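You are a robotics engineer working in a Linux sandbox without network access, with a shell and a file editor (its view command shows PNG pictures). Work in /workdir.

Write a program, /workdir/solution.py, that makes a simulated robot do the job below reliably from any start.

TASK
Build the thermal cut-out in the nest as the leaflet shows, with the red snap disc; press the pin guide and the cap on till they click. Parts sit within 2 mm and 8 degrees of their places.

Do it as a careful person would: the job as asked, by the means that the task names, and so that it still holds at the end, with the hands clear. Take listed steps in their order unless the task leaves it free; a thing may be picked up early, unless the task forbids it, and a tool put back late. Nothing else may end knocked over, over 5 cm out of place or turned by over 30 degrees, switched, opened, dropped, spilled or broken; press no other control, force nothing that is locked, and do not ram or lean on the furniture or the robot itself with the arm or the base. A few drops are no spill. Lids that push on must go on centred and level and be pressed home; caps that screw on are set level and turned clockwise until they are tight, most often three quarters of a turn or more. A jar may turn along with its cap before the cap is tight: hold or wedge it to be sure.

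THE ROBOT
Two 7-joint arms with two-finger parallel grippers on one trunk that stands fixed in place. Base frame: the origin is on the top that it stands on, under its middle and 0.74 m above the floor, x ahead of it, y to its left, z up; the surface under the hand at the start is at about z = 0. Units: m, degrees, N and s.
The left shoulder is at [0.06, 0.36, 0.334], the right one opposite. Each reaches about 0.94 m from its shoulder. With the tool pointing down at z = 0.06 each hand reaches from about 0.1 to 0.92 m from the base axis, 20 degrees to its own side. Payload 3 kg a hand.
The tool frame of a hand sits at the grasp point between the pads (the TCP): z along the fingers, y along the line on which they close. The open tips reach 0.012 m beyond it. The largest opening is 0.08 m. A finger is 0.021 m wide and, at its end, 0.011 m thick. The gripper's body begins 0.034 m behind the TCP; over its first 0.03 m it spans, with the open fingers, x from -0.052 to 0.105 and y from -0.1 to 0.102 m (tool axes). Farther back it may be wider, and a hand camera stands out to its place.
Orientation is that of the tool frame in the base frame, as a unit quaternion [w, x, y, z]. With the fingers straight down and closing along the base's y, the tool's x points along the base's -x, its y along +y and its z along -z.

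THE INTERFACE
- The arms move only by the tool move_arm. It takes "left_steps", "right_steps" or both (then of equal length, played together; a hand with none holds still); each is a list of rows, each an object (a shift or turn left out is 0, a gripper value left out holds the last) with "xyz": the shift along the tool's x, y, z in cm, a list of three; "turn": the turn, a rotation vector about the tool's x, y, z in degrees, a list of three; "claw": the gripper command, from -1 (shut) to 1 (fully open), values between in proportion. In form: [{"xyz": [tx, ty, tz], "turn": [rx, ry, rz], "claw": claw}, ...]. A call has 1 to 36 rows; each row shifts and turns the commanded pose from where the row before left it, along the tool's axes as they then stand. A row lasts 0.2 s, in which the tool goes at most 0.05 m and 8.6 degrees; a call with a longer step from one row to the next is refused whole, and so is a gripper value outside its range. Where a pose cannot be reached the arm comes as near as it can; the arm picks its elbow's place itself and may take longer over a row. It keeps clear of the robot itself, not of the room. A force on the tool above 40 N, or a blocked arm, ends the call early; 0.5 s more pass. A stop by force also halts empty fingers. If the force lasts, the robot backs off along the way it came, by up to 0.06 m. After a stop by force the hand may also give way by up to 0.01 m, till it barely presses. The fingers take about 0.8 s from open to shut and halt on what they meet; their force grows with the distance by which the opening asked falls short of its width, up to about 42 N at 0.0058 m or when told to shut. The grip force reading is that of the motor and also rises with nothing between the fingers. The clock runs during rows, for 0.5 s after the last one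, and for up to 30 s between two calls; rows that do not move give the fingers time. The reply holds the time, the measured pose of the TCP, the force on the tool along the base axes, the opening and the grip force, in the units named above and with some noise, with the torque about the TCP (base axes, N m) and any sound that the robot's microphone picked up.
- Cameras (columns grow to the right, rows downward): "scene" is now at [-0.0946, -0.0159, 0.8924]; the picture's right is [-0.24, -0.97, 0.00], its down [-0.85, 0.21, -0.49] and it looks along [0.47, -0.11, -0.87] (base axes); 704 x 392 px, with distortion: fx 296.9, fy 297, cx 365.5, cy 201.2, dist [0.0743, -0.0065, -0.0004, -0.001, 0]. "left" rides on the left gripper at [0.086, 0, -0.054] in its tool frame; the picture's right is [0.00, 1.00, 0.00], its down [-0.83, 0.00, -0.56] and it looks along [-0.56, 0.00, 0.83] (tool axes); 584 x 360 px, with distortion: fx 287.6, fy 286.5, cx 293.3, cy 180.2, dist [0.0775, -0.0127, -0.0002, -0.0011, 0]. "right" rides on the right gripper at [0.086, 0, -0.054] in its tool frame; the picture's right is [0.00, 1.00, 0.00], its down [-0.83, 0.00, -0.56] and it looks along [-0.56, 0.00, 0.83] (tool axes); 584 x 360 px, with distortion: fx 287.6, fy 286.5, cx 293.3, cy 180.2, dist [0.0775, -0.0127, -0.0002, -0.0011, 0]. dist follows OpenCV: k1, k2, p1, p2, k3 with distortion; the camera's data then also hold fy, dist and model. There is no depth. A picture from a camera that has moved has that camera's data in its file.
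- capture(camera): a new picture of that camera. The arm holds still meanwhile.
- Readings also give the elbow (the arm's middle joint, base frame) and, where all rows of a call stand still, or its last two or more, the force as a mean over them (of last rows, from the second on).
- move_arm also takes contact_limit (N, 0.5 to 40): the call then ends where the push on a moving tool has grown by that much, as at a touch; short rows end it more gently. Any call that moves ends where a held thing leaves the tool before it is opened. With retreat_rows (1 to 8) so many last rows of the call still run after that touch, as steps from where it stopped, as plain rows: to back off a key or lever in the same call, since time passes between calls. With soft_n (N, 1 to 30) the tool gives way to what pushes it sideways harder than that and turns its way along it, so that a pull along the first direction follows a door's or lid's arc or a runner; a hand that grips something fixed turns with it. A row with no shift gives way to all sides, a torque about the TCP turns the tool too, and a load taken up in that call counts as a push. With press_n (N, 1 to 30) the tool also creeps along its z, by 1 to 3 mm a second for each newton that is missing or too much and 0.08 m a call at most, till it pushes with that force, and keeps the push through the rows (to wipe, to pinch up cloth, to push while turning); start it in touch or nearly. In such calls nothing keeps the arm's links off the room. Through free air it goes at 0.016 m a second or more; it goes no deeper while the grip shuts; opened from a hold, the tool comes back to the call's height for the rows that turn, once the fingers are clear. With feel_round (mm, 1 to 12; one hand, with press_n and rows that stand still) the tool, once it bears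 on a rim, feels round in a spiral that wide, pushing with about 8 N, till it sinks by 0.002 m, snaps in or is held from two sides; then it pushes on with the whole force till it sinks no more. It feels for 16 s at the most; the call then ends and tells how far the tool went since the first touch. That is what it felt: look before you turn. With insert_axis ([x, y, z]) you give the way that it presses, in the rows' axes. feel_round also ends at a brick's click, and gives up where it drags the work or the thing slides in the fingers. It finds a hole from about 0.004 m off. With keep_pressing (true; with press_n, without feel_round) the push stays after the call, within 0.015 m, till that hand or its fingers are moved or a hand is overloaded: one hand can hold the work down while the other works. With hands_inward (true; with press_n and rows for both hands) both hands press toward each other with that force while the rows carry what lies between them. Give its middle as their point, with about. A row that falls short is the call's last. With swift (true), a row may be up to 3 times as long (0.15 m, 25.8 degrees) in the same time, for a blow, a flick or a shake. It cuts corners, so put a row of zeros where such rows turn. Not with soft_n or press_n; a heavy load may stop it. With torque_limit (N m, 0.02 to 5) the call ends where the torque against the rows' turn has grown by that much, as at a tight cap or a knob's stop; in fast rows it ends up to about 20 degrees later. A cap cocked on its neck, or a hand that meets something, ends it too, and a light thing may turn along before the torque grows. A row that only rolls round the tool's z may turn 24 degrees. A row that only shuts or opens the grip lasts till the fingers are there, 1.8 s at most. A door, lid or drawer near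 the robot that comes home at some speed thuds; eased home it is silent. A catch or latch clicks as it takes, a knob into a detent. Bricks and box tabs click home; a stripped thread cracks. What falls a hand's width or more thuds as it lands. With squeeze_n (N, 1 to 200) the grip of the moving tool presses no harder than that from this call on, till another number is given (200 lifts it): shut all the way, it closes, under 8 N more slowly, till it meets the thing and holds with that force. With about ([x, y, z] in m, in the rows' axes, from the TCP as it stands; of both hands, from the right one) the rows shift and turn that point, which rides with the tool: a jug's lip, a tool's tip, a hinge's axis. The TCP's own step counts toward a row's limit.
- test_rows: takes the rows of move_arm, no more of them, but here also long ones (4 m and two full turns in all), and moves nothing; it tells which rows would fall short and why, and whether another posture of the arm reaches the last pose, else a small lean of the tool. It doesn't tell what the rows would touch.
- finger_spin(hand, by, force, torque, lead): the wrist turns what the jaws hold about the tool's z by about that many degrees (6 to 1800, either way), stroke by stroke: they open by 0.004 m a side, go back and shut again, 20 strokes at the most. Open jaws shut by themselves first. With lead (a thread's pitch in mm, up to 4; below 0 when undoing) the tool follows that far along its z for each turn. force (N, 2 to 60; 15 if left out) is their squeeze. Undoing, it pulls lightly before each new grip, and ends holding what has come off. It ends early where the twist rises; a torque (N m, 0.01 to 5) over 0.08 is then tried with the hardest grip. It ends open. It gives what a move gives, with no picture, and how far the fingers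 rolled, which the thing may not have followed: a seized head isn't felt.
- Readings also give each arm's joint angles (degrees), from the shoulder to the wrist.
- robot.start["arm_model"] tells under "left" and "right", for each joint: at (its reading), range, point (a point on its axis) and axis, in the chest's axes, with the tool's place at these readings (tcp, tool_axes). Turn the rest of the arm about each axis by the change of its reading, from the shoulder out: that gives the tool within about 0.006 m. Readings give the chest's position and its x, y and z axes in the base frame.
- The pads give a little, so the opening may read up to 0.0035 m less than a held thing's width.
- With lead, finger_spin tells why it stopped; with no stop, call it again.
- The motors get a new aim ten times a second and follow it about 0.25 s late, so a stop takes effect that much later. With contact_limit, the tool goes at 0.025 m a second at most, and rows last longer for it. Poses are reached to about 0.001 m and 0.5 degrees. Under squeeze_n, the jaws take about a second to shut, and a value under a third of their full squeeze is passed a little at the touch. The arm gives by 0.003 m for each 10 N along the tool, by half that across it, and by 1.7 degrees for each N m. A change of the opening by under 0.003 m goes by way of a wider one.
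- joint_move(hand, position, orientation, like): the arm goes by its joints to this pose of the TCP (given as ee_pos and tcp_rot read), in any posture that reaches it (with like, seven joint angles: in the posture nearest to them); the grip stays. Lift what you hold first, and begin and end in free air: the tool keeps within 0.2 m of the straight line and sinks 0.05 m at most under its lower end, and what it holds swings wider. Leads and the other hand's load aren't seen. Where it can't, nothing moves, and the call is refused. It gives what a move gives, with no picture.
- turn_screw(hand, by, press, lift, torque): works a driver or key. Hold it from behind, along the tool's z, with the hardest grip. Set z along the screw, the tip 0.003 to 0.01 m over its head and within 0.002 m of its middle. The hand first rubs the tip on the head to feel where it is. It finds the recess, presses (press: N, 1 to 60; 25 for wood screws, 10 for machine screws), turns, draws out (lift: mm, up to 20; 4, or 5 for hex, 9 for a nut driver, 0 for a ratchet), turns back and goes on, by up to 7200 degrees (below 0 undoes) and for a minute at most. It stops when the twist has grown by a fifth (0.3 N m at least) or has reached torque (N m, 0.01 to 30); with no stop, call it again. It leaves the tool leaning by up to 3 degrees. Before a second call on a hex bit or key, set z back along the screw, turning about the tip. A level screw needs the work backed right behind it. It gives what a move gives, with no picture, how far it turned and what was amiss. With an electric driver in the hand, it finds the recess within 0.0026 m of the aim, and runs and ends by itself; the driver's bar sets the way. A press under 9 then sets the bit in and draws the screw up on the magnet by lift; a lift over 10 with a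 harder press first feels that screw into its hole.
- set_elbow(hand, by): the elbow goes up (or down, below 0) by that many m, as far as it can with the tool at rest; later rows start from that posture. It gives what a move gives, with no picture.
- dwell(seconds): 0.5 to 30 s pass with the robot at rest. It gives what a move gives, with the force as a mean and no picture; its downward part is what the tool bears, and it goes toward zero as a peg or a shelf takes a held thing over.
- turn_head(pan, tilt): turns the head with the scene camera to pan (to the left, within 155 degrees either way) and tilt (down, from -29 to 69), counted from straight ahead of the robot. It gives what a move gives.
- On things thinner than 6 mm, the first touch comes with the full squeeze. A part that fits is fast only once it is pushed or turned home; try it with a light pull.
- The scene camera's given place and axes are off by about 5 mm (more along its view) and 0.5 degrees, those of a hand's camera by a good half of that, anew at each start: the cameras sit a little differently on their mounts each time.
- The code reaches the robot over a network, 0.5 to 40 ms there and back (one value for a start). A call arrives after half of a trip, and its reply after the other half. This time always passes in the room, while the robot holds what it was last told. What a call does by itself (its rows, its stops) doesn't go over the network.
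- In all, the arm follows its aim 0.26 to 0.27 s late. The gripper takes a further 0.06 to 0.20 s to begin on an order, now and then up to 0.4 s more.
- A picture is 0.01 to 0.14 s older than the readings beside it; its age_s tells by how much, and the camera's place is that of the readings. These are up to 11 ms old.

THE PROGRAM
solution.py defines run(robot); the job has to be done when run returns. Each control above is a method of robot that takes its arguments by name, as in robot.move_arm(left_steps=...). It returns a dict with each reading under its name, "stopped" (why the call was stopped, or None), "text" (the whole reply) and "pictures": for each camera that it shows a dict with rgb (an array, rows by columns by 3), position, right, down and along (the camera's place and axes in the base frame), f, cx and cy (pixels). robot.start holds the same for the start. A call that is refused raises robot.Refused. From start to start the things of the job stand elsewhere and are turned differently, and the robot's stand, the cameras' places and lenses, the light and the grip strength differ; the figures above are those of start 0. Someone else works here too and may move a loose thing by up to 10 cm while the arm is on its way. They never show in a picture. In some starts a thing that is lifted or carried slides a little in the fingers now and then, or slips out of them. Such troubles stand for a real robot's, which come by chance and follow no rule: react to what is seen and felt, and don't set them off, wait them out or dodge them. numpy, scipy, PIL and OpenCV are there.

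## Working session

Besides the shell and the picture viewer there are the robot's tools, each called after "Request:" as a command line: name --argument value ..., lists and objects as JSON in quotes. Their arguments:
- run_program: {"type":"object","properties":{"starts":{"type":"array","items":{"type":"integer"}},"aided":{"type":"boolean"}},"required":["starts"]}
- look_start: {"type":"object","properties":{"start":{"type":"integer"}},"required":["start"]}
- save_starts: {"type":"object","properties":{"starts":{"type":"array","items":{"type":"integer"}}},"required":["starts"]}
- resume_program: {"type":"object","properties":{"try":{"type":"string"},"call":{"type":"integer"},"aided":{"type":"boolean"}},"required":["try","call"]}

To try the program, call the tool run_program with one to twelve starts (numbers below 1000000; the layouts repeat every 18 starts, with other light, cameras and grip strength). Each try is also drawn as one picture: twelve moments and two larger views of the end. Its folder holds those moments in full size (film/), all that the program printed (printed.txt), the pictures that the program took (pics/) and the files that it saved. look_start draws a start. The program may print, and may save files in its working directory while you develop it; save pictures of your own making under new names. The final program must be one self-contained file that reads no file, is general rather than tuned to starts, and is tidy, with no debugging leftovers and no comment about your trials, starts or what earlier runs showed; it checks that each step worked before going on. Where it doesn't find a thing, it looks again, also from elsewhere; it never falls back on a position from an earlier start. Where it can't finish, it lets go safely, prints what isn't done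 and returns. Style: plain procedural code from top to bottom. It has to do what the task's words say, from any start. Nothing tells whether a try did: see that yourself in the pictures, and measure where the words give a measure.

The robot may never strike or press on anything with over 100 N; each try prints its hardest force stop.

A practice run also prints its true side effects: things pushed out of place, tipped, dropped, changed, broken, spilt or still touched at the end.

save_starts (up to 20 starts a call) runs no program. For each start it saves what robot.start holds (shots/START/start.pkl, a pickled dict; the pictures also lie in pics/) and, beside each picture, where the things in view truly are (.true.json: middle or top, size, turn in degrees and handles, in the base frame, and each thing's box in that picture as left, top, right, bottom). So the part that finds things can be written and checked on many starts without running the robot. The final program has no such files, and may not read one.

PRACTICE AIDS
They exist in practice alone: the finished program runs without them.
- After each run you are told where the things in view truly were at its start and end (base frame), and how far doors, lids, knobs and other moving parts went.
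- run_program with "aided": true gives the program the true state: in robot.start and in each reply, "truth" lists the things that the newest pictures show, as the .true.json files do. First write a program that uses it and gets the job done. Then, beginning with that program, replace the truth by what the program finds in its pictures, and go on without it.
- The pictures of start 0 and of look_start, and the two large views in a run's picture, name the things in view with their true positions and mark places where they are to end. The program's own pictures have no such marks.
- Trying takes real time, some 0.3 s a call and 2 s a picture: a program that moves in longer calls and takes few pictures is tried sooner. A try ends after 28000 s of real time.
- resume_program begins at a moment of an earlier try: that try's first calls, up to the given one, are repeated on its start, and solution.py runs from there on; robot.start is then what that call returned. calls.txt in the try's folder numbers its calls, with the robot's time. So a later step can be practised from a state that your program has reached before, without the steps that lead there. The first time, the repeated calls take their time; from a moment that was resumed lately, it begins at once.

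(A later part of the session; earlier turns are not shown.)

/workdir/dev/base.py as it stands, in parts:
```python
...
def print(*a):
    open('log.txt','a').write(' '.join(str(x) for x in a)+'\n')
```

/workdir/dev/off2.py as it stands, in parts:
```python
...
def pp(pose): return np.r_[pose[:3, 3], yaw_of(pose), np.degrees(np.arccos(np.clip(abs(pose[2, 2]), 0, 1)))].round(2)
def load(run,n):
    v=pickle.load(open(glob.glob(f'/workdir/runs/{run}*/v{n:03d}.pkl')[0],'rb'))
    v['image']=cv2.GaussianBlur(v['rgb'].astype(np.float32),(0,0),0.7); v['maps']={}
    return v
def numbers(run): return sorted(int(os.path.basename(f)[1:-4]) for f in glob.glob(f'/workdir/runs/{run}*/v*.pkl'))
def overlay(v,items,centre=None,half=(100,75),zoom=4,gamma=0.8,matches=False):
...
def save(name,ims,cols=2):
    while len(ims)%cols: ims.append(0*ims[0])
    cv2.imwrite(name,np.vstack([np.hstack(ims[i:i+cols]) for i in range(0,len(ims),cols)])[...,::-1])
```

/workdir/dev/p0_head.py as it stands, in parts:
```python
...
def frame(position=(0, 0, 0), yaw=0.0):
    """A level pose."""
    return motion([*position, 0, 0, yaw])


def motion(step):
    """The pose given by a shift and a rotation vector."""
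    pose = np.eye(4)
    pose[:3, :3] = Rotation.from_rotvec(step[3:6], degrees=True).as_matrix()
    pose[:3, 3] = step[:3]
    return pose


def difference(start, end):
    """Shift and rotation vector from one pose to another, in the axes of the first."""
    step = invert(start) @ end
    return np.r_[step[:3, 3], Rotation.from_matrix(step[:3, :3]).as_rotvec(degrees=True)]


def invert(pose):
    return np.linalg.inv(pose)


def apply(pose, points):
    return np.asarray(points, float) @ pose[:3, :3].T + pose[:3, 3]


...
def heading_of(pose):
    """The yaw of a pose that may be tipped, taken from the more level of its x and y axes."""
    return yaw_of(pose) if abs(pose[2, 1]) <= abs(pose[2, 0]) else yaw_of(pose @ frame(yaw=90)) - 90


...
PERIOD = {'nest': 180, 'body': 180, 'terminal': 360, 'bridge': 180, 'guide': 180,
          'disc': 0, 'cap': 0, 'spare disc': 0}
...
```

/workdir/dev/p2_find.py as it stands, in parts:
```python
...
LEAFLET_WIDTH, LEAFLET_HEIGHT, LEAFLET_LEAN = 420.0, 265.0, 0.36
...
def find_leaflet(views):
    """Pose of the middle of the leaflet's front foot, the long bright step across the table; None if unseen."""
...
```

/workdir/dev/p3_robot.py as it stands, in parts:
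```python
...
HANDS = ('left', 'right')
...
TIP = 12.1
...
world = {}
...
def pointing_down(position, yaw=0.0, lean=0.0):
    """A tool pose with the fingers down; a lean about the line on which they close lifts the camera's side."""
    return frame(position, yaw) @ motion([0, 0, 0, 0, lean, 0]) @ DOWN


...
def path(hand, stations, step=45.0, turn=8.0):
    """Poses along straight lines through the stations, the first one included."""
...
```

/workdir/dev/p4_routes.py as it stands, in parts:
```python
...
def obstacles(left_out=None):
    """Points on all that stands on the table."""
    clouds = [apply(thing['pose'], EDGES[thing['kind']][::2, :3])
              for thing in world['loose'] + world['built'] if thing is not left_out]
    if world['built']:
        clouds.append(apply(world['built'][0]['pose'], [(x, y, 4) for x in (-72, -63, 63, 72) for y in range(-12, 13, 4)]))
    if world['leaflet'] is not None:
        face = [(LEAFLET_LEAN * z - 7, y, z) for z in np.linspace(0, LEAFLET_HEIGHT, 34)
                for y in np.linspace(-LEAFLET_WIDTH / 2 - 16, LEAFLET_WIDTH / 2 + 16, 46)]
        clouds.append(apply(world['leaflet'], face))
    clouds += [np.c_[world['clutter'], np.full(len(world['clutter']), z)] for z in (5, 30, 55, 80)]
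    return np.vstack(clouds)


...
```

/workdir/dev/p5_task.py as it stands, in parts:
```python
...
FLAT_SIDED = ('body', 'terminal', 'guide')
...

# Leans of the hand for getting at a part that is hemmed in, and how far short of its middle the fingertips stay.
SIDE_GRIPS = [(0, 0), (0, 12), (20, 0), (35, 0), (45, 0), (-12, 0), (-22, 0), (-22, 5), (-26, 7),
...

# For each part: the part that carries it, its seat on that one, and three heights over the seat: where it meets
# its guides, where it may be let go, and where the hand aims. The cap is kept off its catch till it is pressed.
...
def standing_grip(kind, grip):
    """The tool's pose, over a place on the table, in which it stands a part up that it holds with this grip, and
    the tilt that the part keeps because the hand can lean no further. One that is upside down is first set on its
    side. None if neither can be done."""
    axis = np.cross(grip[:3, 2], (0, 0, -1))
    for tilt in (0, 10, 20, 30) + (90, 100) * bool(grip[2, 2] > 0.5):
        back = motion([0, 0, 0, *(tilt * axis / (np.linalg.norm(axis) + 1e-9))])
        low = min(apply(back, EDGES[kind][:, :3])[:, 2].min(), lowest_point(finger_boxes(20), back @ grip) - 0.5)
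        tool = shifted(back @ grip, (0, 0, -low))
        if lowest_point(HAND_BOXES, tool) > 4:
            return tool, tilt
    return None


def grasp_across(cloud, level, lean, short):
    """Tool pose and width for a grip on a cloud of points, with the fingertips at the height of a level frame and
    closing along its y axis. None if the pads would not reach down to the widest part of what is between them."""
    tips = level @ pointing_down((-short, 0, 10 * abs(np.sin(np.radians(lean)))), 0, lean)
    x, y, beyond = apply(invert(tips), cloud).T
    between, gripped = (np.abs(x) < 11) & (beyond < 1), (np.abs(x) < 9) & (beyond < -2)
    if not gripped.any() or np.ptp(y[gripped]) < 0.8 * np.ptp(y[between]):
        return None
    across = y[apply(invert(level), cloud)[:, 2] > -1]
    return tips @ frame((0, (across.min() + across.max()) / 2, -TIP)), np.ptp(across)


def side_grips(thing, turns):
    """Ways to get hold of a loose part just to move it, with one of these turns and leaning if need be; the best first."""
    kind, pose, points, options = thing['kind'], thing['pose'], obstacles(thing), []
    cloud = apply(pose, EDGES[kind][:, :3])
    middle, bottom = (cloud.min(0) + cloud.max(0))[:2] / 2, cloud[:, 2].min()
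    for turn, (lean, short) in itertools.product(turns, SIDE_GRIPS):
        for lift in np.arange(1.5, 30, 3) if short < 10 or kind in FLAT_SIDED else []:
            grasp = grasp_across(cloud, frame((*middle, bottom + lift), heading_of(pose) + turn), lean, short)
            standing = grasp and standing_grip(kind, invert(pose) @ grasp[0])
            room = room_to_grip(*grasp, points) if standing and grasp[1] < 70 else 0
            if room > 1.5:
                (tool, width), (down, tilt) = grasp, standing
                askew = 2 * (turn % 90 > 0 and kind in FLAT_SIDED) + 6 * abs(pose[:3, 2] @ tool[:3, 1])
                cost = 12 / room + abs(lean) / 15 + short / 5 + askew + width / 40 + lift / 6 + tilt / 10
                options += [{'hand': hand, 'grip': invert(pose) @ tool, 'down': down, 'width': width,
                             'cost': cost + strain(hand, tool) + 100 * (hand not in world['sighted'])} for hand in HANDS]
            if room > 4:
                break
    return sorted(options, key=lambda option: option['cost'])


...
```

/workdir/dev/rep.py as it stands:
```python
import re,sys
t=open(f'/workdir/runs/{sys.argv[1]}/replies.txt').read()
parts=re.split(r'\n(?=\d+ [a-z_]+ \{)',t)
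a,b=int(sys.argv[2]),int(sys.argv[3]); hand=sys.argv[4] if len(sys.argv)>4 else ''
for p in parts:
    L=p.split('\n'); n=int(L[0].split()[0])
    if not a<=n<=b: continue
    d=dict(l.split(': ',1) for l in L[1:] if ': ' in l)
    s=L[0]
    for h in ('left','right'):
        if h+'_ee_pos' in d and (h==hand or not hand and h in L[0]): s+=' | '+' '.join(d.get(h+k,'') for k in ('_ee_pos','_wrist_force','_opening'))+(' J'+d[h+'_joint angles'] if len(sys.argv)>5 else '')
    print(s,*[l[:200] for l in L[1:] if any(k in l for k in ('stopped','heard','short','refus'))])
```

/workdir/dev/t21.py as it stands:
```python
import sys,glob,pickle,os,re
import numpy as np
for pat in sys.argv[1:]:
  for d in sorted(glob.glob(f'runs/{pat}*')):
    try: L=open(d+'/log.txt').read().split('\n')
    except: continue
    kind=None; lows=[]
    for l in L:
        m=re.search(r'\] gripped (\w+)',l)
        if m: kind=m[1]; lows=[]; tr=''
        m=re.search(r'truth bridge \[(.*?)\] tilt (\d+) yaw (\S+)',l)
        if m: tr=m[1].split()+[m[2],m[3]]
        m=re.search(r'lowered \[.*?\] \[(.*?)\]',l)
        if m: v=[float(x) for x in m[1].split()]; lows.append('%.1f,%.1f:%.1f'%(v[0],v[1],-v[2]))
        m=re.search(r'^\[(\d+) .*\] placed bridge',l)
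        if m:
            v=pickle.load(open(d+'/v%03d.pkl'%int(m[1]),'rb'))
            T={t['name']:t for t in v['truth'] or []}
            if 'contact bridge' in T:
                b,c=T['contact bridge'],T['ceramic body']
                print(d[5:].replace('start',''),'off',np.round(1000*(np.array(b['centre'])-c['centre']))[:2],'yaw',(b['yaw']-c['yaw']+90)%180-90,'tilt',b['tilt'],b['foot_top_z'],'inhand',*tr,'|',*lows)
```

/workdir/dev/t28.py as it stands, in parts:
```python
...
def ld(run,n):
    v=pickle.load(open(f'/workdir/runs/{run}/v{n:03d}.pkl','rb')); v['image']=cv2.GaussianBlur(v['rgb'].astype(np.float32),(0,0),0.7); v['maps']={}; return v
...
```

```bash
cd /workdir && cat dev/flip_dev.py; grep -n "disc" runs/030_start3[69]/log.txt runs/030_start41/log.txt | grep -v "survey\|seen\|truth" | cut -c6-210 | head -70; grep -h "LOST" runs/03[1-9]*/log.txt runs/04*/log.txt | awk '{print $5}' | sort | uniq -c; ls -d runs/03[1-9]_* runs/04*_* | wc -l
```

```text
FAKE = {'downs': 0, 'on': False}
_dome, _fit_part, _set_down, _find_fallen = dome_evidence, fit_part, set_down, find_fallen
def dome_evidence(view, pose):
    return _dome(view, pose) * (-1 if FAKE['on'] else 1)
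def fit_part(kind):
    if kind == 'disc':
        FAKE['on'] = True
        mislay('left', next(t for t in world['loose'] if t['kind'] == 'disc'))
    return _fit_part(kind)
def set_down(place):
    kind = world['holding']['kind']
    done = _set_down(place)
    if kind == 'disc':
        FAKE['downs'] += 1
        FAKE['on'] = FAKE['downs'] < 2
    return done
def find_fallen(views, kind, spot, things):
    pose, score = _find_fallen(views, kind, spot, things)
    note('   RECOVER truth', [(t['centre'], t['yaw'], t['tilt']) for t in DEV.get('truth', []) if NAMES.get(t['name']) == kind], FAKE)
    return pose, score
030_start36/log.txt:109:[319 376s 331w] RECOVER disc [430.32  -6.02] 4 [429.95  -5.51   8.36  98.15   1.37] [-0.    0.02 -1.  ] 0.74
030_start36/log.txt:110:[321 376s 340w] plan aside disc left [426.12  -0.77  16.98 -51.85  30.  ] to [380.     0.16   0.   -81.85   0.  ] cost 13.85
030_start36/log.txt:113:[329 398s 347w] gripped disc opening 28.70 [ 0.42 -0.45 -0.15  0.36  0.04 -0.14]
030_start36/log.txt:114:[333 409s 357w] set down disc [ 0.16 -1.04  0.31 -0.19 -0.07  0.  ]
030_start36/log.txt:115:[337 412s 362w] plan disc left [380.     0.16  17.1  -96.85   0.  ] cost 0.45
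030_start36/log.txt:121:[363 445s 401w] RECOVER disc [380.     0.16] 4 [378.37  -5.5   15.    62.45  89.59] [-0.21 -0.98  0.01] 0.65
030_start36/log.txt:122:[365 445s 415w] plan aside disc left [ 382.07    2.19   16.46 -115.6    22.  ] to [320.    40.16   0.   -25.6    0.  ] cost 5.03
030_start36/log.txt:125:[375 480s 424w] gripped disc opening 28.80 [ 0.12 -0.11  0.13  0.01 -0.07  0.03]
030_start36/log.txt:126:[379 489s 432w] set down disc [ 0.13 -0.25  0.79  0.05  0.04 -0.02]
030_start36/log.txt:127:[383 492s 436w] plan disc left [ 320.     40.16   17.1  -100.6     0.  ] cost 0.46
030_start36/log.txt:129:[393 503s 444w] hover disc [321.5  41.9   0.  -25.6   0. ] [ 0.29 -0.43  0.    0.    0.    0.  ] 0.80
030_start36/log.txt:132:[400 510s 448w] gripped disc opening 28.60 [-0.08  0.11  0.3  -0.1  -0.23  0.11]
030_start36/log.txt:133:[405 515s 453w] held disc opening 28.60 sag 0.00 0.66
030_start36/log.txt:138:[412 524s 459w] placed disc [ 299.66 -140.51   42.    -29.96    0.  ] [0.18 0.01 0.   0.   0.   0.  ] 0.83
030_start39/log.txt:128:[460 583s 483w] RECOVER disc [203.78  58.8 ] 4 [203.94  58.36   8.16  49.07   0.6 ] [ 0.01 -0.01 -1.  ] 0.69
030_start39/log.txt:132:[467 601s 500w] plan aside disc right [199.95  53.76  16.98  49.07  30.  ] to [ 240.   -139.96    0.     49.07    0.  ] cost 13.98
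030_start39/log.txt:138:[482 620s 513w] not gripped disc [-3.29  1.15 -4.13  0.5   0.43 -0.06]
030_start39/log.txt:144:[504 643s 541w] RECOVER disc [203.94  58.36] 4 [203.95  58.     8.15  49.34   0.58] [-0.01 -0.01 -1.  ] 0.79
030_start39/log.txt:148:[511 660s 569w] plan aside disc right [201.34  52.56  16.98  64.34  30.  ] to [ 240.   -139.96    0.     49.34    0.  ] cost 14.08
030_start39/log.txt:154:[523 688s 583w] gripped disc opening 28.10 [ 0.14  0.54  0.47 -0.09 -0.02 -0.25]
030_start39/log.txt:155:[527 697s 591w] set down disc [-0.45  0.01 -0.09 -0.06 -0.02 -0.13]
030_start39/log.txt:158:[534 708s 601w] plan disc left [ 240.   -139.96   17.1  -115.66    0.  ] cost 0.46
030_start39/log.txt:162:[562 740s 637w] RECOVER disc [ 240.   -139.96] 4 [ 242.6  -137.16   15.14    6.9    88.88] [ 0.04 -1.   -0.02] 0.61
030_start39/log.txt:189:[591 761s 686w] plan aside disc left [ 233.36 -140.92   16.97   16.2    30.  ] to [ 240.   -139.96    0.    121.2     0.  ] cost 7.85
030_start39/log.txt:192:[600 789s 699w] gripped disc opening 27.90 [-0.13 -0.28 -0.31  0.19  0.04  0.07]
030_start39/log.txt:193:[604 798s 707w] set down disc [-0.52  1.06  0.59  0.03  0.02 -0.26]
030_start39/log.txt:194:[608 801s 712w] plan disc left [ 240.   -139.96   17.1  -103.8     0.  ] cost 0.53
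030_start39/log.txt:198:[634 834s 745w] RECOVER disc [ 240.   -139.96] 4 [ 239.79 -139.79    8.5   166.75    1.94] [ 0.03  0.02 -1.  ] 0.64
030_start39/log.txt:199:[636 834s 759w] plan aside disc left [ 238.14 -134.1    16.98  -73.25   30.  ] to [ 240.   -139.96    0.    166.75    0.  ] cost 13.76
030_start39/log.txt:202:[643 860s 765w] gripped disc opening 27.80 [ 0.66 -0.17  0.63 -0.03 -0.16  0.  ]
030_start39/log.txt:203:[647 871s 775w] set down disc [ 0.98  0.52 -1.1   0.08  0.08  0.19]
030_start39/log.txt:204:[651 874s 780w] plan disc left [ 240.   -139.96   17.1  -133.25    0.  ] cost 0.56
030_start39/log.txt:208:[677 908s 814w] RECOVER disc [ 240.   -139.96] 4 [ 244.83 -140.73   15.09   47.78   89.36] [ 0.21 -0.98 -0.01] 0.63
030_start39/log.txt:221:[691 908s 840w] plan aside disc left [ 239.45 -150.16   17.15 -114.15   35.  ] to [ 240.   -139.96    0.    140.85    0.  ] cost 8.34
030_start39/log.txt:224:[700 943s 847w] gripped disc opening 28.30 [-0.31  0.19  0.33 -0.11  0.12 -0.13]
030_start39/log.txt:225:[704 952s 852w] set down disc [ 0.07 -0.77  1.05 -0.07  0.23 -0.02]
030_start39/log.txt:226:[708 954s 855w] plan disc left [ 240.   -139.96   17.1  -144.15    0.  ] cost 0.65
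030_start39/log.txt:228:[718 964s 860w] hover disc [ 240.22 -139.76    0.    140.85    0.  ] [-0.07  0.52  0.    0.    0.   -0.  ] 0.77
030_start39/log.txt:231:[726 973s 865w] gripped disc opening 28.00 [ 0.08 -0.15 -0.9   0.18  0.18  0.1 ]
030_start39/log.txt:232:[731 977s 869w] held disc opening 28.00 sag 0.00 0.51
030_start39/log.txt:237:[739 987s 875w] placed disc [300.18  58.95  42.   179.98   0.  ] [-0.52  0.99  0.    0.    0.    0.  ] 0.80
030_start41/log.txt:116:[350 397s 337w] RECOVER disc [180.48  59.59] 4 [180.7   59.34   9.08 -48.46   4.23] [-0.06 -0.04 -1.  ] 0.72
030_start41/log.txt:325:[563 410s 456w] no plan disc 1
030_start41/log.txt:330:[662 585s 625w] RECOVER disc [180.48  59.59] 4 [180.59  59.35   8.17 -40.19   0.67] [-0.    0.01 -1.  ] 0.74
030_start41/log.txt:339:[674 604s 649w] plan aside disc right [172.2   60.86  17.13 169.81  45.  ] to [240.   150.15   0.   139.81   0.  ] cost 14.96
030_start41/log.txt:342:[684 622s 660w] gripped disc opening 28.30 [ 0.36 -0.34 -0.45 -0.05 -0.01  0.1 ]
030_start41/log.txt:343:[688 635s 670w] set down disc [ 0.54  0.19 -0.21  0.16 -0.19  0.29]
030_start41/log.txt:344:[692 637s 674w] plan disc right [240.   150.15  17.1  124.81   0.  ] cost 0.48
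030_start41/log.txt:348:[718 669s 713w] RECOVER disc [240.   150.15] 4 [240.43 152.49  14.99 -65.62  89.73] [-0.08 -1.   -0.  ] 0.46
030_start41/log.txt:349:[720 669s 735w] plan aside disc right [242.78 146.41  24.37 111.14  12.  ] to [ 320.    150.15    0.   -158.86    0.  ] cost 7.34
030_start41/log.txt:352:[729 705s 742w] gripped disc opening 28.50 [-0.07 -0.15 -0.12  0.2  -0.1   0.07]
030_start41/log.txt:353:[733 714s 747w] set down disc [-0.01  0.42  0.91  0.08  0.28  0.2 ]
030_start41/log.txt:354:[737 716s 752w] plan disc right [320.   150.15  17.1   96.14   0.  ] cost 0.50
030_start41/log.txt:358:[763 746s 785w] RECOVER disc [320.   150.15] 4 [320.98 147.82   8.1  -94.92   0.38] [ 0.  0. -1.] 0.68
030_start41/log.txt:359:[765 746s 795w] plan aside disc right [322.03 141.87  16.98 100.08  30.  ] to [320.   150.15   0.   -94.92   0.  ] cost 13.64
030_start41/log.txt:362:[777 776s 801w] gripped disc opening 0.00 [ 0.48  0.35 -0.42 -0.17  0.11  0.3 ]
030_start41/log.txt:363:[778 778s 802w] not gripped disc [ 0.48  0.35 -0.42 -0.07  0.21  0.37]
030_start41/log.txt:365:[796 798s 824w] RECOVER disc [320.98 147.82] 4 [287.03 249.02   9.45  54.87   5.71] [ 0.1  0.  -1. ] 0.61
030_start41/log.txt:366:[798 798s 836w] plan aside disc right [284.19 244.99  16.46  54.87  22.  ] to [280.   150.15   0.    54.87   0.  ] cost 14.03
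030_start41/log.txt:369:[808 828s 844w] gripped disc opening 28.40 [ 0.04  0.32 -0.48  0.28  0.08 -0.3 ]
030_start41/log.txt:370:[812 836s 848w] set down disc [ 0.97  0.58 -1.34  0.45  0.22  0.03]
030_start41/log.txt:371:[816 839s 852w] plan disc right [280.   150.15  17.1  114.87   0.  ] cost 0.50
030_start41/log.txt:375:[842 870s 882w] RECOVER disc [280.   150.15] 4 [267.91 134.45   8.35 -43.32   1.36] [ 0.    0.02 -1.  ] 0.72
030_start41/log.txt:376:[844 870s 901w] plan aside disc right [ 273.14  137.67   16.98 -148.31   30.  ] to [ 360.   -109.85    0.    136.69    0.  ] cost 14.17
030_start41/log.txt:379:[854 909s 908w] gripped disc opening 28.00 [-0.26  0.    0.59 -0.21  0.07 -0.1 ]
030_start41/log.txt:380:[858 919s 915w] set down disc [ 0.84  0.37  0.   -0.22 -0.25 -0.06]
030_start41/log.txt:381:[862 921s 919w] plan disc right [ 360.   -109.85   17.1    31.69    0.  ] cost 0.78
030_start41/log.txt:384:[867 933s 927w]    found again disc [ 348.36 -126.77    0.     -0.      0.  ] 0.78
030_start41/log.txt:387:[872 944s 936w] plan disc left [ 348.36 -126.77   17.1  -118.31    0.  ] cost 0.62
030_start41/log.txt:391:[884 959s 949w] hover disc [ 348.31 -126.86    0.    136.69    0.  ] [ 0.07 -0.43  0.    0.    0.    0.  ] 0.80
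      4 body
      2 bridge
      3 disc
      1 guide
      9 terminal
59
```

```bash
cd /workdir && python3 - <<'E'
s=open('dev/p5_task.py').read()
old=s[s.index('# Leans of the hand for getting'):s.index('# For each part: the part that carries it')]
new='''# Leans of the hand for getting at a part that is hemmed in, and how far off its middle the fingertips go.
SIDE_GRIPS = [(0, 0), (0, 12), (20, 0), (20, 4), (35, 0), (35, 6), (45, 0), (45, 7), (-12, 0), (-22, -4), (-22, 0),
              (-22, 5), (-26, 7), (-30, -5), (-30, 0), (-30, 3), (-30, 5), (-33, 1.5), (-33, 3), (-33, 4.5)]

'''
s=s.replace(old,new)
old=s[s.index('def grasp_across'):s.index('def side_grips')]
new='''def grasp_across(kind, cloud, level, lean, offset):
    """Tool pose and width for a grip on a part's cloud of points, with the fingertips at the height of a level frame
    and closing along its y axis. None if the pads would not reach down to the widest part of what is between them,
    or not well over the middle of a round part, which would be squeezed out."""
    tips = level @ pointing_down((-offset, 0, 10 * abs(np.sin(np.radians(lean)))), 0, lean)
    x, y, beyond = apply(invert(tips), cloud).T
    depth, width = (2, 0.8 * np.ptp(y[(np.abs(x) < 11) & (beyond < 1)])) if PERIOD[kind] else (3, np.ptp(y) - 0.1)
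    gripped = (np.abs(x) < 9) & (beyond < -depth)
    if not gripped.any() or np.ptp(y[gripped]) < width:
        return None
    across = y[apply(invert(level), cloud)[:, 2] > -1]
    return tips @ frame((0, (across.min() + across.max()) / 2, -TIP)), np.ptp(across)


'''
s=s.replace(old,new)
s=s.replace("for turn, (lean, short) in itertools.product(turns, SIDE_GRIPS):","for turn, (lean, offset) in itertools.product(turns, SIDE_GRIPS):")
s=s.replace("if short < 10 or kind in FLAT_SIDED else []","if offset < 10 or kind in FLAT_SIDED else []")
s=s.replace("grasp_across(cloud, frame((*middle, bottom + lift), heading_of(pose) + turn), lean, short)","grasp_across(kind, cloud, frame((*middle, bottom + lift), heading_of(pose) + turn), lean, offset)")
s=s.replace("abs(lean) / 15 + short / 5 +","abs(lean) / 15 + abs(offset) / 5 +")
open('dev/p5_task.py','w').write(s)
E
cat > dev/t31.py <<'E'
import sys; sys.path.insert(0,'dev')
from t28 import *
run='041_start168'
V=[ld(run,n) for n in numbers(run) if 464<n<=484]
leaf=find_leaflet(V); print('leaflet',pp(leaf))
nest=frame((300,-40,0),-90)
world.update(leaflet=leaf,clutter=np.zeros((0,2)),failed=[],sighted=HANDS,built=[{'kind':'nest','pose':nest},{'kind':'body','pose':nest@frame((0,0,16))},{'kind':'guide','pose':nest@frame((0,0,34))}])
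for x,y in ((453,-116),(462,-118.7),(479,-118),(495,-118),(250,100)):
  for flip in (180,0):
    th={'kind':'disc','pose':frame((x,y,8 if flip else 0),0)@motion([0,0,0,flip,0,0])}
    world['loose']=[th,{'kind':'spare disc','pose':frame((420,-79,0))},{'kind':'cap','pose':frame((191,-146,0))}]
    t=time.time(); O=side_grips(th,range(0,360,15))
    print(x,y,flip,len(O),round(time.time()-t,1),[(o['hand'],pp(th['pose']@o['grip']).round().tolist(),round(o['cost'],1)) for o in O[:3]])
E
python3 dev/t31.py; grep -h "plan aside \(disc\|cap\)" runs/03[1-9]*/log.txt runs/04*/log.txt | cut -c1-150
```

```text
leaflet [471.78  14.47   0.     2.     0.  ]
453 -116 180 6 0.8 [('right', [451.0, -116.0, 20.0, 180.0, 45.0], np.float64(18.2)), ('left', [451.0, -116.0, 20.0, 180.0, 45.0], np.float64(18.4)), ('left', [452.0, -116.0, 20.0, -165.0, 45.0], np.float64(20.7))]
453 -116 0 10 1.0 [('right', [452.0, -116.0, 16.0, -0.0, 22.0], np.float64(6.3)), ('left', [452.0, -116.0, 16.0, -0.0, 22.0], np.float64(6.7)), ('right', [452.0, -116.0, 17.0, 180.0, 35.0], np.float64(7.3))]
462 -118.7 180 0 0.8 []
462 -118.7 0 0 1.0 []
479 -118 180 0 0.7 []
479 -118 0 0 1.3 []
495 -118 180 0 1.2 []
495 -118 0 0 1.0 []
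250 100 180 44 0.8 [('right', [249.0, 101.0, 20.0, 120.0, 45.0], np.float64(16.3)), ('right', [250.0, 102.0, 20.0, 105.0, 45.0], np.float64(16.4)), ('right', [249.0, 101.0, 20.0, 135.0, 45.0], np.float64(16.4))]
250 100 0 370 0.7 [('right', [250.0, 100.0, 14.0, 120.0, 0.0], np.float64(1.4)), ('right', [250.0, 100.0, 14.0, 105.0, 0.0], np.float64(1.5)), ('right', [250.0, 100.0, 14.0, 135.0, 0.0], np.float64(1.5))]
[354 422s 445w] plan aside disc left [ 217.48 -103.58   13.6  -135.      0.  ] to [ 300.   -169.86    0.     -0.      0.  ] cost 1.83
[372 483s 1019w] plan aside disc right [ 342.18 -126.37   13.6   120.      0.  ] to [320.   100.24   0.    -0.     0.  ] cost 2.36
[367 461s 934w] plan aside cap left [ 182.51 -157.73   13.6  -120.      0.  ] to [240.   -29.85   0.    -0.     0.  ] cost 1.69
[496 630s 1098w] plan aside cap right [250.34 112.48  64.6   82.11   0.  ] to [300.    -9.85   0.   -82.89   0.  ] cost 5.06
[293 343s 329w] plan aside disc right [155.91 138.81  13.6  135.     0.  ] to [240.    -9.71   0.    -0.     0.  ] cost 1.47
[308 390s 318w] plan aside disc right [207.55  62.18  13.6   30.     0.  ] to [320.   -79.93   0.    -0.     0.  ] cost 2.18
[412 480s 495w] plan aside disc right [ 444.78 -114.41   20.12  168.07   45.  ] to [ 320.     99.97    0.   -161.93    0.  ] cost 19.07
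[851 1057s 988w] plan aside disc right [ 453.6  -118.88   17.13 -177.95   45.  ] to [320.    99.97   0.    17.05   0.  ] cost 19.07
```

```bash
cd /workdir && cat > dev/t32.py <<'E'
import sys; sys.path.insert(0,'dev')
from t28 import *
run='041_start168'
ns=[n for n in numbers(run) if 865<n<=883]+[n for n in numbers(run) if 391<n<=408]
ims=[]
for n in ns:
    v=ld(run,n); p=frame((478.5,-118.4,8))@motion([0,0,0,180,0,0]) if n>800 else frame((453,-116,8))@motion([0,0,0,180,0,0])
    ims.append(overlay(v,[('disc',p)],half=(70,50),zoom=2))
save('m1.png',ims,4)
print([t for t in v['truth'] if 'leaflet' in t['name']])
E
python3 dev/t32.py
```

```text
[{'name': 'leaflet', 'centre': [0.564, 0.023, 0.133], 'size': [0.42, 0.193, 0.265], 'yaw': -89.0, 'tilt': 0, 'foot_top_z': [0.0, 0.265]}]
```

View /workdir/m1.png

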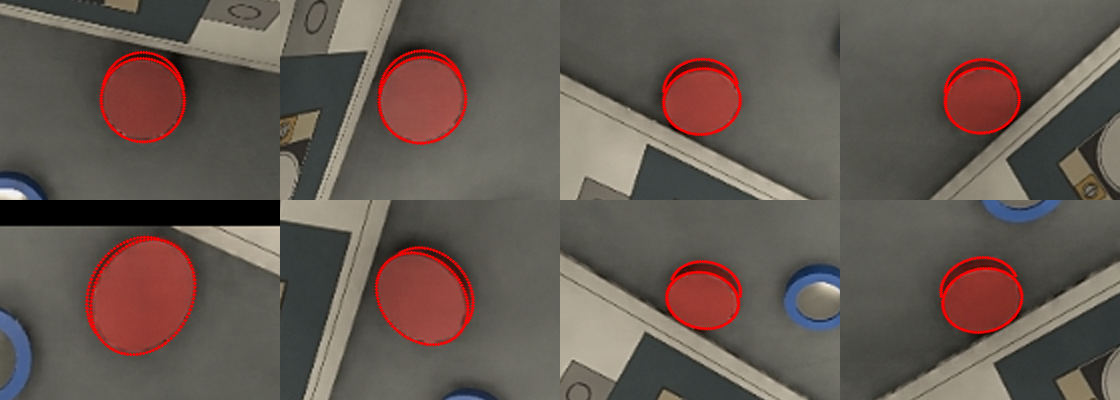

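```bash
cd /workdir && cat > dev/t33.py <<'E'
import sys; sys.path.insert(0,'dev')
from t28 import *
for run in sys.argv[1:]:
    run=os.path.basename(run)
    L=open(f'runs/{run}/log.txt').read().split('\n')
    c=[int(re.match(r'\[(\d+)',l)[1]) for l in L if 'calibrated' in l][-1]
    s=[int(re.match(r'\[(\d+)',l)[1]) for l in L if '] survey' in l and int(re.match(r'\[(\d+)',l)[1])>c]
    if not s: continue
    V=[ld(run,n) for n in numbers(run+'/') if c<n<=s[0]] if 0 else [ld(run,n) for n in sorted(int(os.path.basename(f)[1:-4]) for f in glob.glob(f'runs/{run}/v*.pkl')) if c<n<=s[0]]
    leaf=find_leaflet(V)
    T=[t for v in V for t in v['truth'] if t['name']=='leaflet' and abs(t['centre'][1])<0.35][0]
    true=frame((*(1000*np.array(T['centre'][:2])),0),T['yaw']+90)@frame((-500*T['size'][1],0,0))
    d=difference(true,leaf); ends=apply(invert(true)@leaf,[(0,-210,0),(0,210,0)])[:,0]
    print(run,T['size'],d[[0,1,5]],ends)
E
python3 dev/t33.py runs/041_* runs/035_start14[0-7] runs/035_start15[57]
```

```text
041_start162 [0.42, 0.193, 0.265] [ 1.02 -4.4   0.  ] [1.02 1.02]
041_start163 [0.42, 0.193, 0.265] [ 0.91 -5.29  0.  ] [0.91 0.91]
041_start164 [0.42, 0.193, 0.265] [ 2.23 -4.81  0.  ] [2.23 2.23]
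041_start165 [0.42, 0.193, 0.265] [  2.06 -32.65   1.  ] [ 5.72 -1.61]
041_start166 [0.42, 0.193, 0.265] [ 1.35  1.74 -1.  ] [-2.31  5.02]
041_start167 [0.42, 0.193, 0.265] [ 0.86 -3.91 -1.  ] [-2.81  4.52]
041_start168 [0.42, 0.193, 0.265] [ 0.18 -3.15 -0.  ] [0.18 0.18]
041_start169 [0.42, 0.193, 0.265] [ 4.42 15.54 -1.  ] [0.75 8.08]
041_start170 [0.42, 0.193, 0.265] [0.49 0.53 0.  ] [0.49 0.49]
041_start171 [0.42, 0.193, 0.265] [ 3.51 -0.86  0.  ] [3.51 3.51]
041_start172 [0.42, 0.193, 0.265] [ 0.51 -2.72 -0.  ] [0.51 0.51]
041_start173 [0.42, 0.193, 0.265] [ 2.59 -2.54 -1.  ] [-1.08  6.25]
035_start140 [0.42, 0.193, 0.265] [ 1.62 -4.5  -1.  ] [-2.04  5.29]
035_start141 [0.42, 0.193, 0.265] [  4.37 -55.25   2.  ] [11.7  -2.96]
035_start142 [0.42, 0.193, 0.265] [ 1.16 -3.89 -1.  ] [-2.51  4.82]
035_start144 [0.42, 0.193, 0.265] [ 1.02 -4.4   0.  ] [1.02 1.02]
035_start145 [0.42, 0.193, 0.265] [ 0.91 -1.29  0.  ] [0.91 0.91]
035_start146 [0.42, 0.193, 0.265] [ 2.23 -2.81  0.  ] [2.23 2.23]
035_start147 [0.42, 0.193, 0.265] [ 2.03 -5.28  0.  ] [2.03 2.03]
035_start155 [0.42, 0.193, 0.265] [-1.5 -7.   0. ] [-1.5 -1.5]
035_start157 [0.42, 0.193, 0.265] [  3.95 -38.47  -1.  ] [0.28 7.61]
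```

```bash
cd /workdir && python3 - <<'E'
s=open('dev/p3_robot.py').read()
s=s.replace("face = [(LEAFLET_LEAN * z - 7, y, z) for z","face = [((LEAFLET_LEAN - 0.02) * z - 4, y, z) for z")
open('dev/p3_robot.py','w').write(s)
s=open('dev/p4_routes.py').read()
s=s.replace("face = [(LEAFLET_LEAN * z - 7, y, z) for z","face = [((LEAFLET_LEAN - 0.02) * z - 4, y, z) for z")
open('dev/p4_routes.py','w').write(s)
s=open('dev/p5_task.py').read()
s=s.replace("(0, 10, 20, 30) + (90, 100) * bool","(0, 10, 20, 30) + (90, 100, 180) * bool")
s=s.replace("""One that is upside down is first set on its
    side. None if neither can be done.""","""One that is upside down is first set on its
    side, or else moved as it is. None if none of this can be done.""")
open('dev/p5_task.py','w').write(s)
E
grep -n "LEAFLET_LEAN - 0.02" dev/p*.py | wc -l; sed -i 's/for x,y in ((453,-116),(462,-118.7),(479,-118),(495,-118),(250,100))/for x,y in ((455,-116),(459,-116),(462,-118.7),(465,-118),(250,100))/' dev/t31.py; python3 dev/t31.py | sed 's/np.float64//g'; python3 dev/t21.py 041; grep -n -B8 -A8 "arm was blocked" runs/041_start170/log.txt | cut -c1-220; python3 dev/rep.py 041_start170 364 370 left J
```

```text
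1
leaflet [471.78  14.47   0.     2.     0.  ]
455 -116 180 18 1.1 [('left', [454.0, -116.0, 20.0, -165.0, 45.0], (20.1)), ('right', [454.0, -116.0, 20.0, -165.0, 45.0], (20.2)), ('right', [454.0, -116.0, 20.0, 165.0, 45.0], (21.8))]
455 -116 0 18 1.0 [('right', [454.0, -116.0, 16.0, -0.0, 22.0], (6.0)), ('left', [454.0, -116.0, 16.0, -0.0, 22.0], (6.4)), ('right', [454.0, -116.0, 17.0, 180.0, 35.0], (7.7))]
459 -116 180 6 1.1 [('right', [457.0, -116.0, 20.0, 180.0, 45.0], (19.2)), ('left', [457.0, -116.0, 20.0, 180.0, 45.0], (19.4)), ('right', [457.0, -116.0, 17.0, 180.0, 45.0], (27.5))]
459 -116 0 6 1.0 [('right', [457.0, -116.0, 20.0, 180.0, 45.0], (9.2)), ('left', [457.0, -116.0, 20.0, 180.0, 45.0], (9.4)), ('right', [457.0, -116.0, 17.0, 180.0, 45.0], (9.5))]
462 -118.7 180 4 1.1 [('right', [460.0, -119.0, 20.0, 180.0, 45.0], (21.5)), ('left', [460.0, -119.0, 20.0, 180.0, 45.0], (21.8)), ('right', [461.0, -119.0, 17.0, 0.0, 30.0], (27.8))]
462 -118.7 0 4 1.0 [('right', [461.0, -119.0, 17.0, -0.0, 30.0], (9.8)), ('left', [461.0, -119.0, 17.0, -0.0, 30.0], (10.3)), ('right', [460.0, -119.0, 20.0, 180.0, 45.0], (11.5))]
465 -118 180 0 1.2 []
465 -118 0 0 1.0 []
250 100 180 322 0.8 [('right', [252.0, 100.0, 20.0, 15.0, 45.0], (20.0)), ('right', [249.0, 99.0, 20.0, -150.0, 45.0], (20.1)), ('right', [252.0, 100.0, 20.0, 0.0, 45.0], (20.2))]
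250 100 0 370 0.6 [('right', [250.0, 100.0, 14.0, 120.0, 0.0], (1.4)), ('right', [250.0, 100.0, 14.0, 105.0, 0.0], (1.5)), ('right', [250.0, 100.0, 14.0, 135.0, 0.0], (1.5))]
041_162 off [0. 1.] yaw 0.0 tilt 0 [0.028, 0.042] inhand -0.1 0.02 0.3 0 0.07 | 0.3,-0.0:3.8 0.3,-0.6:-0.3
041_163 off [0. 0.] yaw -1.0 tilt 0 [0.028, 0.042] inhand 0.23 -0.62 0.3 1 -1.52 | 0.6,-0.1:0.0
041_164 off [0. 0.] yaw 1.0 tilt 0 [0.028, 0.042] inhand -0.36 -0.59 -0.3 0 0.27 | -0.6,-0.1:0.1
041_165 off [ 0. -1.] yaw 0.0 tilt 0 [0.028, 0.042] inhand 0.76 0.46 0.1 0 0.19 | -0.2,1.5:4.1 0.1,0.1:3.3 0.5,0.0:0.0
041_166 off [0. 1.] yaw 1.0 tilt 0 [0.028, 0.042] inhand 0.76 0.2 -0.4 1 1.50 | -0.3,0.1:-0.4
041_167 off [1. 1.] yaw 1.0 tilt 0 [0.028, 0.042] inhand -0.24 0.51 -0.2 1 0.97 | -0.2,-0.4:1.3 -0.5,-0.5:-0.1
041_168 off [0. 0.] yaw 1.0 tilt 0 [0.028, 0.042] inhand 1.28 -0.27 -2. 0 1.50 | -0.4,0.7:0.7 -0.5,0.8:0.7
041_169 off [0. 1.] yaw 0.0 tilt 0 [0.028, 0.042] inhand 1.04 0.05 0.1 0 0.57 | 1.0,0.4:-0.3
041_170 off [0. 1.] yaw 0.0 tilt 0 [0.028, 0.042] inhand 0.7 -0.32 -0.1 1 0.05 | 0.2,-0.2:-0.1
041_171 off [0. 0.] yaw 0.0 tilt 0 [0.028, 0.042] inhand 0.62 0.06 -0.2 1 -0.60 | -0.2,-1.2:3.8 0.3,-1.0:3.8 -0.8,0.6:0.0
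041_172 off [ 0. -1.] yaw 1.0 tilt 0 [0.028, 0.042] inhand -0.15 -0.19 -0.1 1 1.14 | -0.7,-0.8:3.8 -0.6,-0.7:3.7 -0.4,-0.0:2.9 -1.1,0.5:-0.3
041_172 off [ 0. -1.] yaw 1.0 tilt 0 [0.028, 0.042] inhand -0.15 -0.19 -0.1 1 1.14 | -0.7,-0.8:3.8 -0.6,-0.7:3.7 -0.4,-0.0:2.9 -1.1,0.5:-0.3
041_172 off [ 0. -1.] yaw 1.0 tilt 0 [0.028, 0.042] inhand -0.15 -0.19 -0.1 1 1.14 | -0.7,-0.8:3.8 -0.6,-0.7:3.7 -0.4,-0.0:2.9 -1.1,0.5:-0.3
041_173 off [ 1. -1.] yaw 0.0 tilt 0 [0.028, 0.042] inhand -0.49 0.18 -0.8 0 -1.14 | 0.3,-0.4:-0.5
198-[345 257s 394w]    test left [  62.8  -194.25  130.    -81.8     0.  ] row 2 (row 2: the arm would meet the other arm; short by 0.04 m and 1.0 degrees; no clear posture reaches the last pose from here; it does with t
199-[349 261s 399w]    seen terminal [  68.99 -243.17    0.    -82.17    0.  ] moved 1.11 score 0.66 0.66
200-[354 266s 402w] hover terminal [  69.17 -241.73    0.    -81.52    0.  ] [-1.4   0.37  0.    0.    0.    0.65] 0.56
201-[356 268s 403w]    settled 1 [-0.02 -0.05 -0.14 -0.08  0.16 -0.23]
202-[359 272s 405w]    settled 1 [ 0.38 -0.02  0.15 -0.17 -0.1   0.3 ]
203-[360 273s 406w] gripped terminal opening 10.60 [-0.48  0.02 -0.32  0.43  0.12  0.06]
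204-[363 281s 411w] set down terminal [ 0.27  0.99 -0.41 -0.02 -0.38 -0.01]
205-[367 290s 416w] joint move left [-139.4, 63.4, 140.2, 152.3, -35.0, 85.3, 23.5]
206:[368 293s 417w]    stopped: stopped (left hand): the arm was blocked; the commanded pose is now the measured one
207-[368 293s 417w]    now [-83.8, 22.3, 97.8, 120.0, -18.4, 117.7, 58.0]
208-[370 293s 418w] plan terminal left [ 226.51 -149.62   14.1   178.2     0.  ] cost 1.04
209-[375 303s 423w]    seen terminal [ 238.77 -150.78    0.    177.49    0.  ] moved 1.43 score 0.64 0.64
210-[375 303s 424w]    seen bridge [268.85 -83.4    0.     6.71   0.  ] moved 1.33 score 0.70 0.70
211-[380 307s 426w] hover terminal [ 238.55 -150.96    0.    177.49    0.  ] [0.21 0.19 0.   0.   0.   0.  ] 0.71
212-[384 311s 428w]    settled 3 [-0.23  0.18 -0.1  -0.57  0.24 -0.24]
213-[386 313s 429w]    settled 0 [-0.04 -0.03 -0.1   0.34 -0.24  0.1 ]
214-[387 315s 430w] gripped terminal opening 11.20 [ 0.04  0.03  0.2  -0.34  0.24 -0.1 ]
364 move_arm {'left_steps': 3, 'squeeze_n': 200} | [0.2514, -0.1514, 0.0172] [1.1, -0.1, 0.7] 0.0176 J[-0.1, 77.3, 65.2, 110.7, -51.4, 59.1, -92.4]
365 move_arm {'left_steps': 3} | [0.2507, -0.1513, 0.0486] [-0.5, -0.8, -0.5] 0.0176 J[-1.6, 74.8, 68.0, 112.3, -49.3, 60.8, -91.7]
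366 test_rows {'left_steps': 3}
367 move_arm {'left_steps': 28} | [0.3583, 0.4206, 0.3628] [-0.1, -0.3, 0.5] 0.0176 J[-139.4, 63.4, 140.2, 152.3, -35.0, 85.3, 23.5]
368 joint_move {'hand': 'left', 'position': [0.36, 0.42, 0.36], 'orientation': [0, 0, 1, 0], 'like': [-20, -40, 0, 150, 0, 68, -20]} | [0.4022, 0.3538, 0.3438] [0.4, -1.0, 0.8] 0.0176 J[-83.8, 22.3, 97.8, 120.0, -18.4, 117.7, 58.0] stopped (left hand): the arm was blocked; the commanded pose is now the measured one
369 test_rows {'left_steps': 4}
370 test_rows {'left_steps': 7}
```

```bash
cd /workdir && grep -A22 "^368 joint_move" runs/041_start170/replies.txt | grep -v "^right\|truth" | cut -c1-250; grep -c "joint move" runs/0{3,4}*/log.txt | awk -F: '{s+=$2} END {print s, "joint moves"}'; grep -h "stopped:" runs/03[1-9]*/log.txt runs/04*/log.txt | sed 's/.*stopped: //; s/row [0-9]*/row/' | cut -c1-120 | sort | uniq -c; grep -A1 "joint move" runs/03[1-9]*/log.txt runs/04*/log.txt | grep -B1 stopped | cut -c1-200; grep -h "joint move" runs/03[1-9]*/log.txt runs/04*/log.txt | awk '{j=$8; gsub(/[][,]/,"",j); k=$9;gsub(/[][,]/,"",k); print (k>100||k<-100)?"flipped":"mild"}' | sort | uniq -c
```

```text
368 joint_move {'hand': 'left', 'position': [0.36, 0.42, 0.36], 'orientation': [0, 0, 1, 0], 'like': [-20, -40, 0, 150, 0, 68, -20]}
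time_s: 293.1
left_ee_pos: [0.4022, 0.3538, 0.3438]
left_tcp_rot: [-0.364, -0.251, 0.861, 0.254]
left_wrist_force: [0.4, -1.0, 0.8]
left_ft_torque: [-0.01, 0.01, 0.02]
left_opening: 0.0176
left_grip_force: 0.0
left_joint angles: [-83.8, 22.3, 97.8, 120.0, -18.4, 117.7, 58.0]
left_elbow: [0.1517, 0.4589, 0.629]
the left wrist leant on something, up to 28 N
chest position: [0.0, 0.0, 0.3341]
chest axes: [[1.0, 0.0, 0.0], [0.0, 1.0, 0.0], [0.0, 0.0, 1.0]]
head pan, tilt: [-30.6, 67.4]
stops so far: 1
253 joint moves
      1 stopped (left hand): the arm was blocked; the commanded pose is now the measured one
      1 stopped in row (left hand): the force on the tool passed its limit at 40 N (the readings are from after the stop); the c
      8 stopped in row (left hand): the held thing left the tool; the commanded pose is now the measured one
      1 stopped in row (right hand): the arm was blocked (arm near the robot's body); the commanded pose is now the measured one
     11 stopped in row (right hand): the held thing left the tool; the commanded pose is now the measured one
runs/041_start170/log.txt:[367 290s 416w] joint move left [-139.4, 63.4, 140.2, 152.3, -35.0, 85.3, 23.5]
runs/041_start170/log.txt-[368 293s 417w]    stopped: stopped (left hand): the arm was blocked; the commanded pose is now the measured one
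    119 flipped
    127 mild
```

```bash
cd /workdir && python3 - <<'E'
import glob,re,collections
known=('time_s','left_','right_','chest','head pan','truth')
C=collections.Counter()
for f in sorted(glob.glob('runs/0[2-4]*/replies.txt')):
    cur=''
    for l in open(f):
        l=l.rstrip()
        if re.match(r'\d+ [a-z_]+ \{',l): cur=l; continue
        if 'leant' in l or 'rammed' in l or 'struck' in l or 'bump' in l: print(f[5:-12],cur[:110],'|',l[:160])
        elif not l.startswith(known) and 'test_rows' not in cur: C[re.sub(r'[-\d.]+','#',l)[:90]]+=1
for k,v in C.most_common(40): print(v,k)
E
python3 -c "
import pickle
s=pickle.load(open('/workdir/shots/8/start.pkl','rb'))
print(s.keys()); print(s['arm_model']['left'])
"
```

```text
041_start170 368 joint_move {'hand': 'left', 'position': [0.36, 0.42, 0.36], 'orientation': [0, 0, 1, 0], 'like': [-20, -40 | the left wrist leant on something, up to 28 N
11459 right joints allow a turn about the tool's z of: [#, #]
10083 left joints allow a turn about the tool's z of: [#, #]
4790 taken
699 stops so far: #
628 stopped in row # (right hand): the force on the tool changed by as much as was asked; the 
612 stopped in row # (left hand): the force on the tool changed by as much as was asked; the c
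520 stops so far: #, the hardest at # N
165 heard: snap
22 right hand out of reach, approached as far as the arm can: row # (row #: joint #, # at its
18 stopped in row # (right hand): the held thing left the tool; the commanded pose is now the
18 left hand out of reach, approached as far as the arm can: row # (row #: the arm would meet
16 right hand out of reach, approached as far as the arm can: row # (row #: the arm would mee
15 stopped in row # (left hand): the force on the tool passed its limit at # N (the readings 
10 heard: pop
9 stopped in row # (left hand): the held thing left the tool; the commanded pose is now the 
7 left hand out of reach, approached as far as the arm can: row # (row #: joint #, # at its 
5 heard: snap, pop
3 stopped in row # (left hand): the arm was blocked (arm near the robot's body); the command
2 right hand out of reach, approached as far as the arm can: row # (row #: joint # at its en
1 stopped in row # (right hand): the arm was blocked (arm near the robot's body); the comman
1 stopped (left hand): the arm was blocked; the commanded pose is now the measured one
dict_keys(['stopped', 'text', 'time_s', 'left_ee_pos', 'left_tcp_rot', 'left_wrist_force', 'left_ft_torque', 'left_opening', 'left_grip_force', 'left_joint angles', 'left_elbow', 'right_ee_pos', 'right_tcp_rot', 'right_wrist_force', 'right_ft_torque', 'right_opening', 'right_grip_force', 'right_joint angles', 'right_elbow', 'chest position', 'chest axes', 'head pan, tilt', 'pictures', 'arm_model'])
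{'at': [5.53, -12.81, 9.82, 135.8, 2.59, 56.86, 13.69], 'range': [[-164.0, 164.0], [-99.0, 99.0], [-164.0, 164.0], [6.0, 174.0], [-164.0, 164.0], [-33.0, 179.0], [-209.0, 119.0]], 'point': [[0.06, 0.36, 0.0], [0.06, 0.36, 0.0], [-0.0097, 0.3667, 0.3082], [0.0678, 0.3451, 0.3262], [0.4231, 0.2548, 0.1852], [0.4231, 0.2548, 0.1852], [0.5086, 0.2339, 0.0782]], 'axis': [[0.0, 0.0, -1.0], [0.0963, 0.9954, 0.0], [0.2207, -0.0214, -0.9751], [0.2604, 0.9648, 0.0378], [-0.8135, 0.1981, 0.5468], [0.2366, 0.9716, -0.0001], [0.0, 0.0001, 1.0]], 'slides': [False, False, False, False, False, False, False], 'tcp': [0.5086, 0.2339, -0.0218], 'tool_axes': [[-1.0, 0.0, 0.0], [0.0, 1.0, -0.0001], [0.0, -0.0001, -1.0]]}
```

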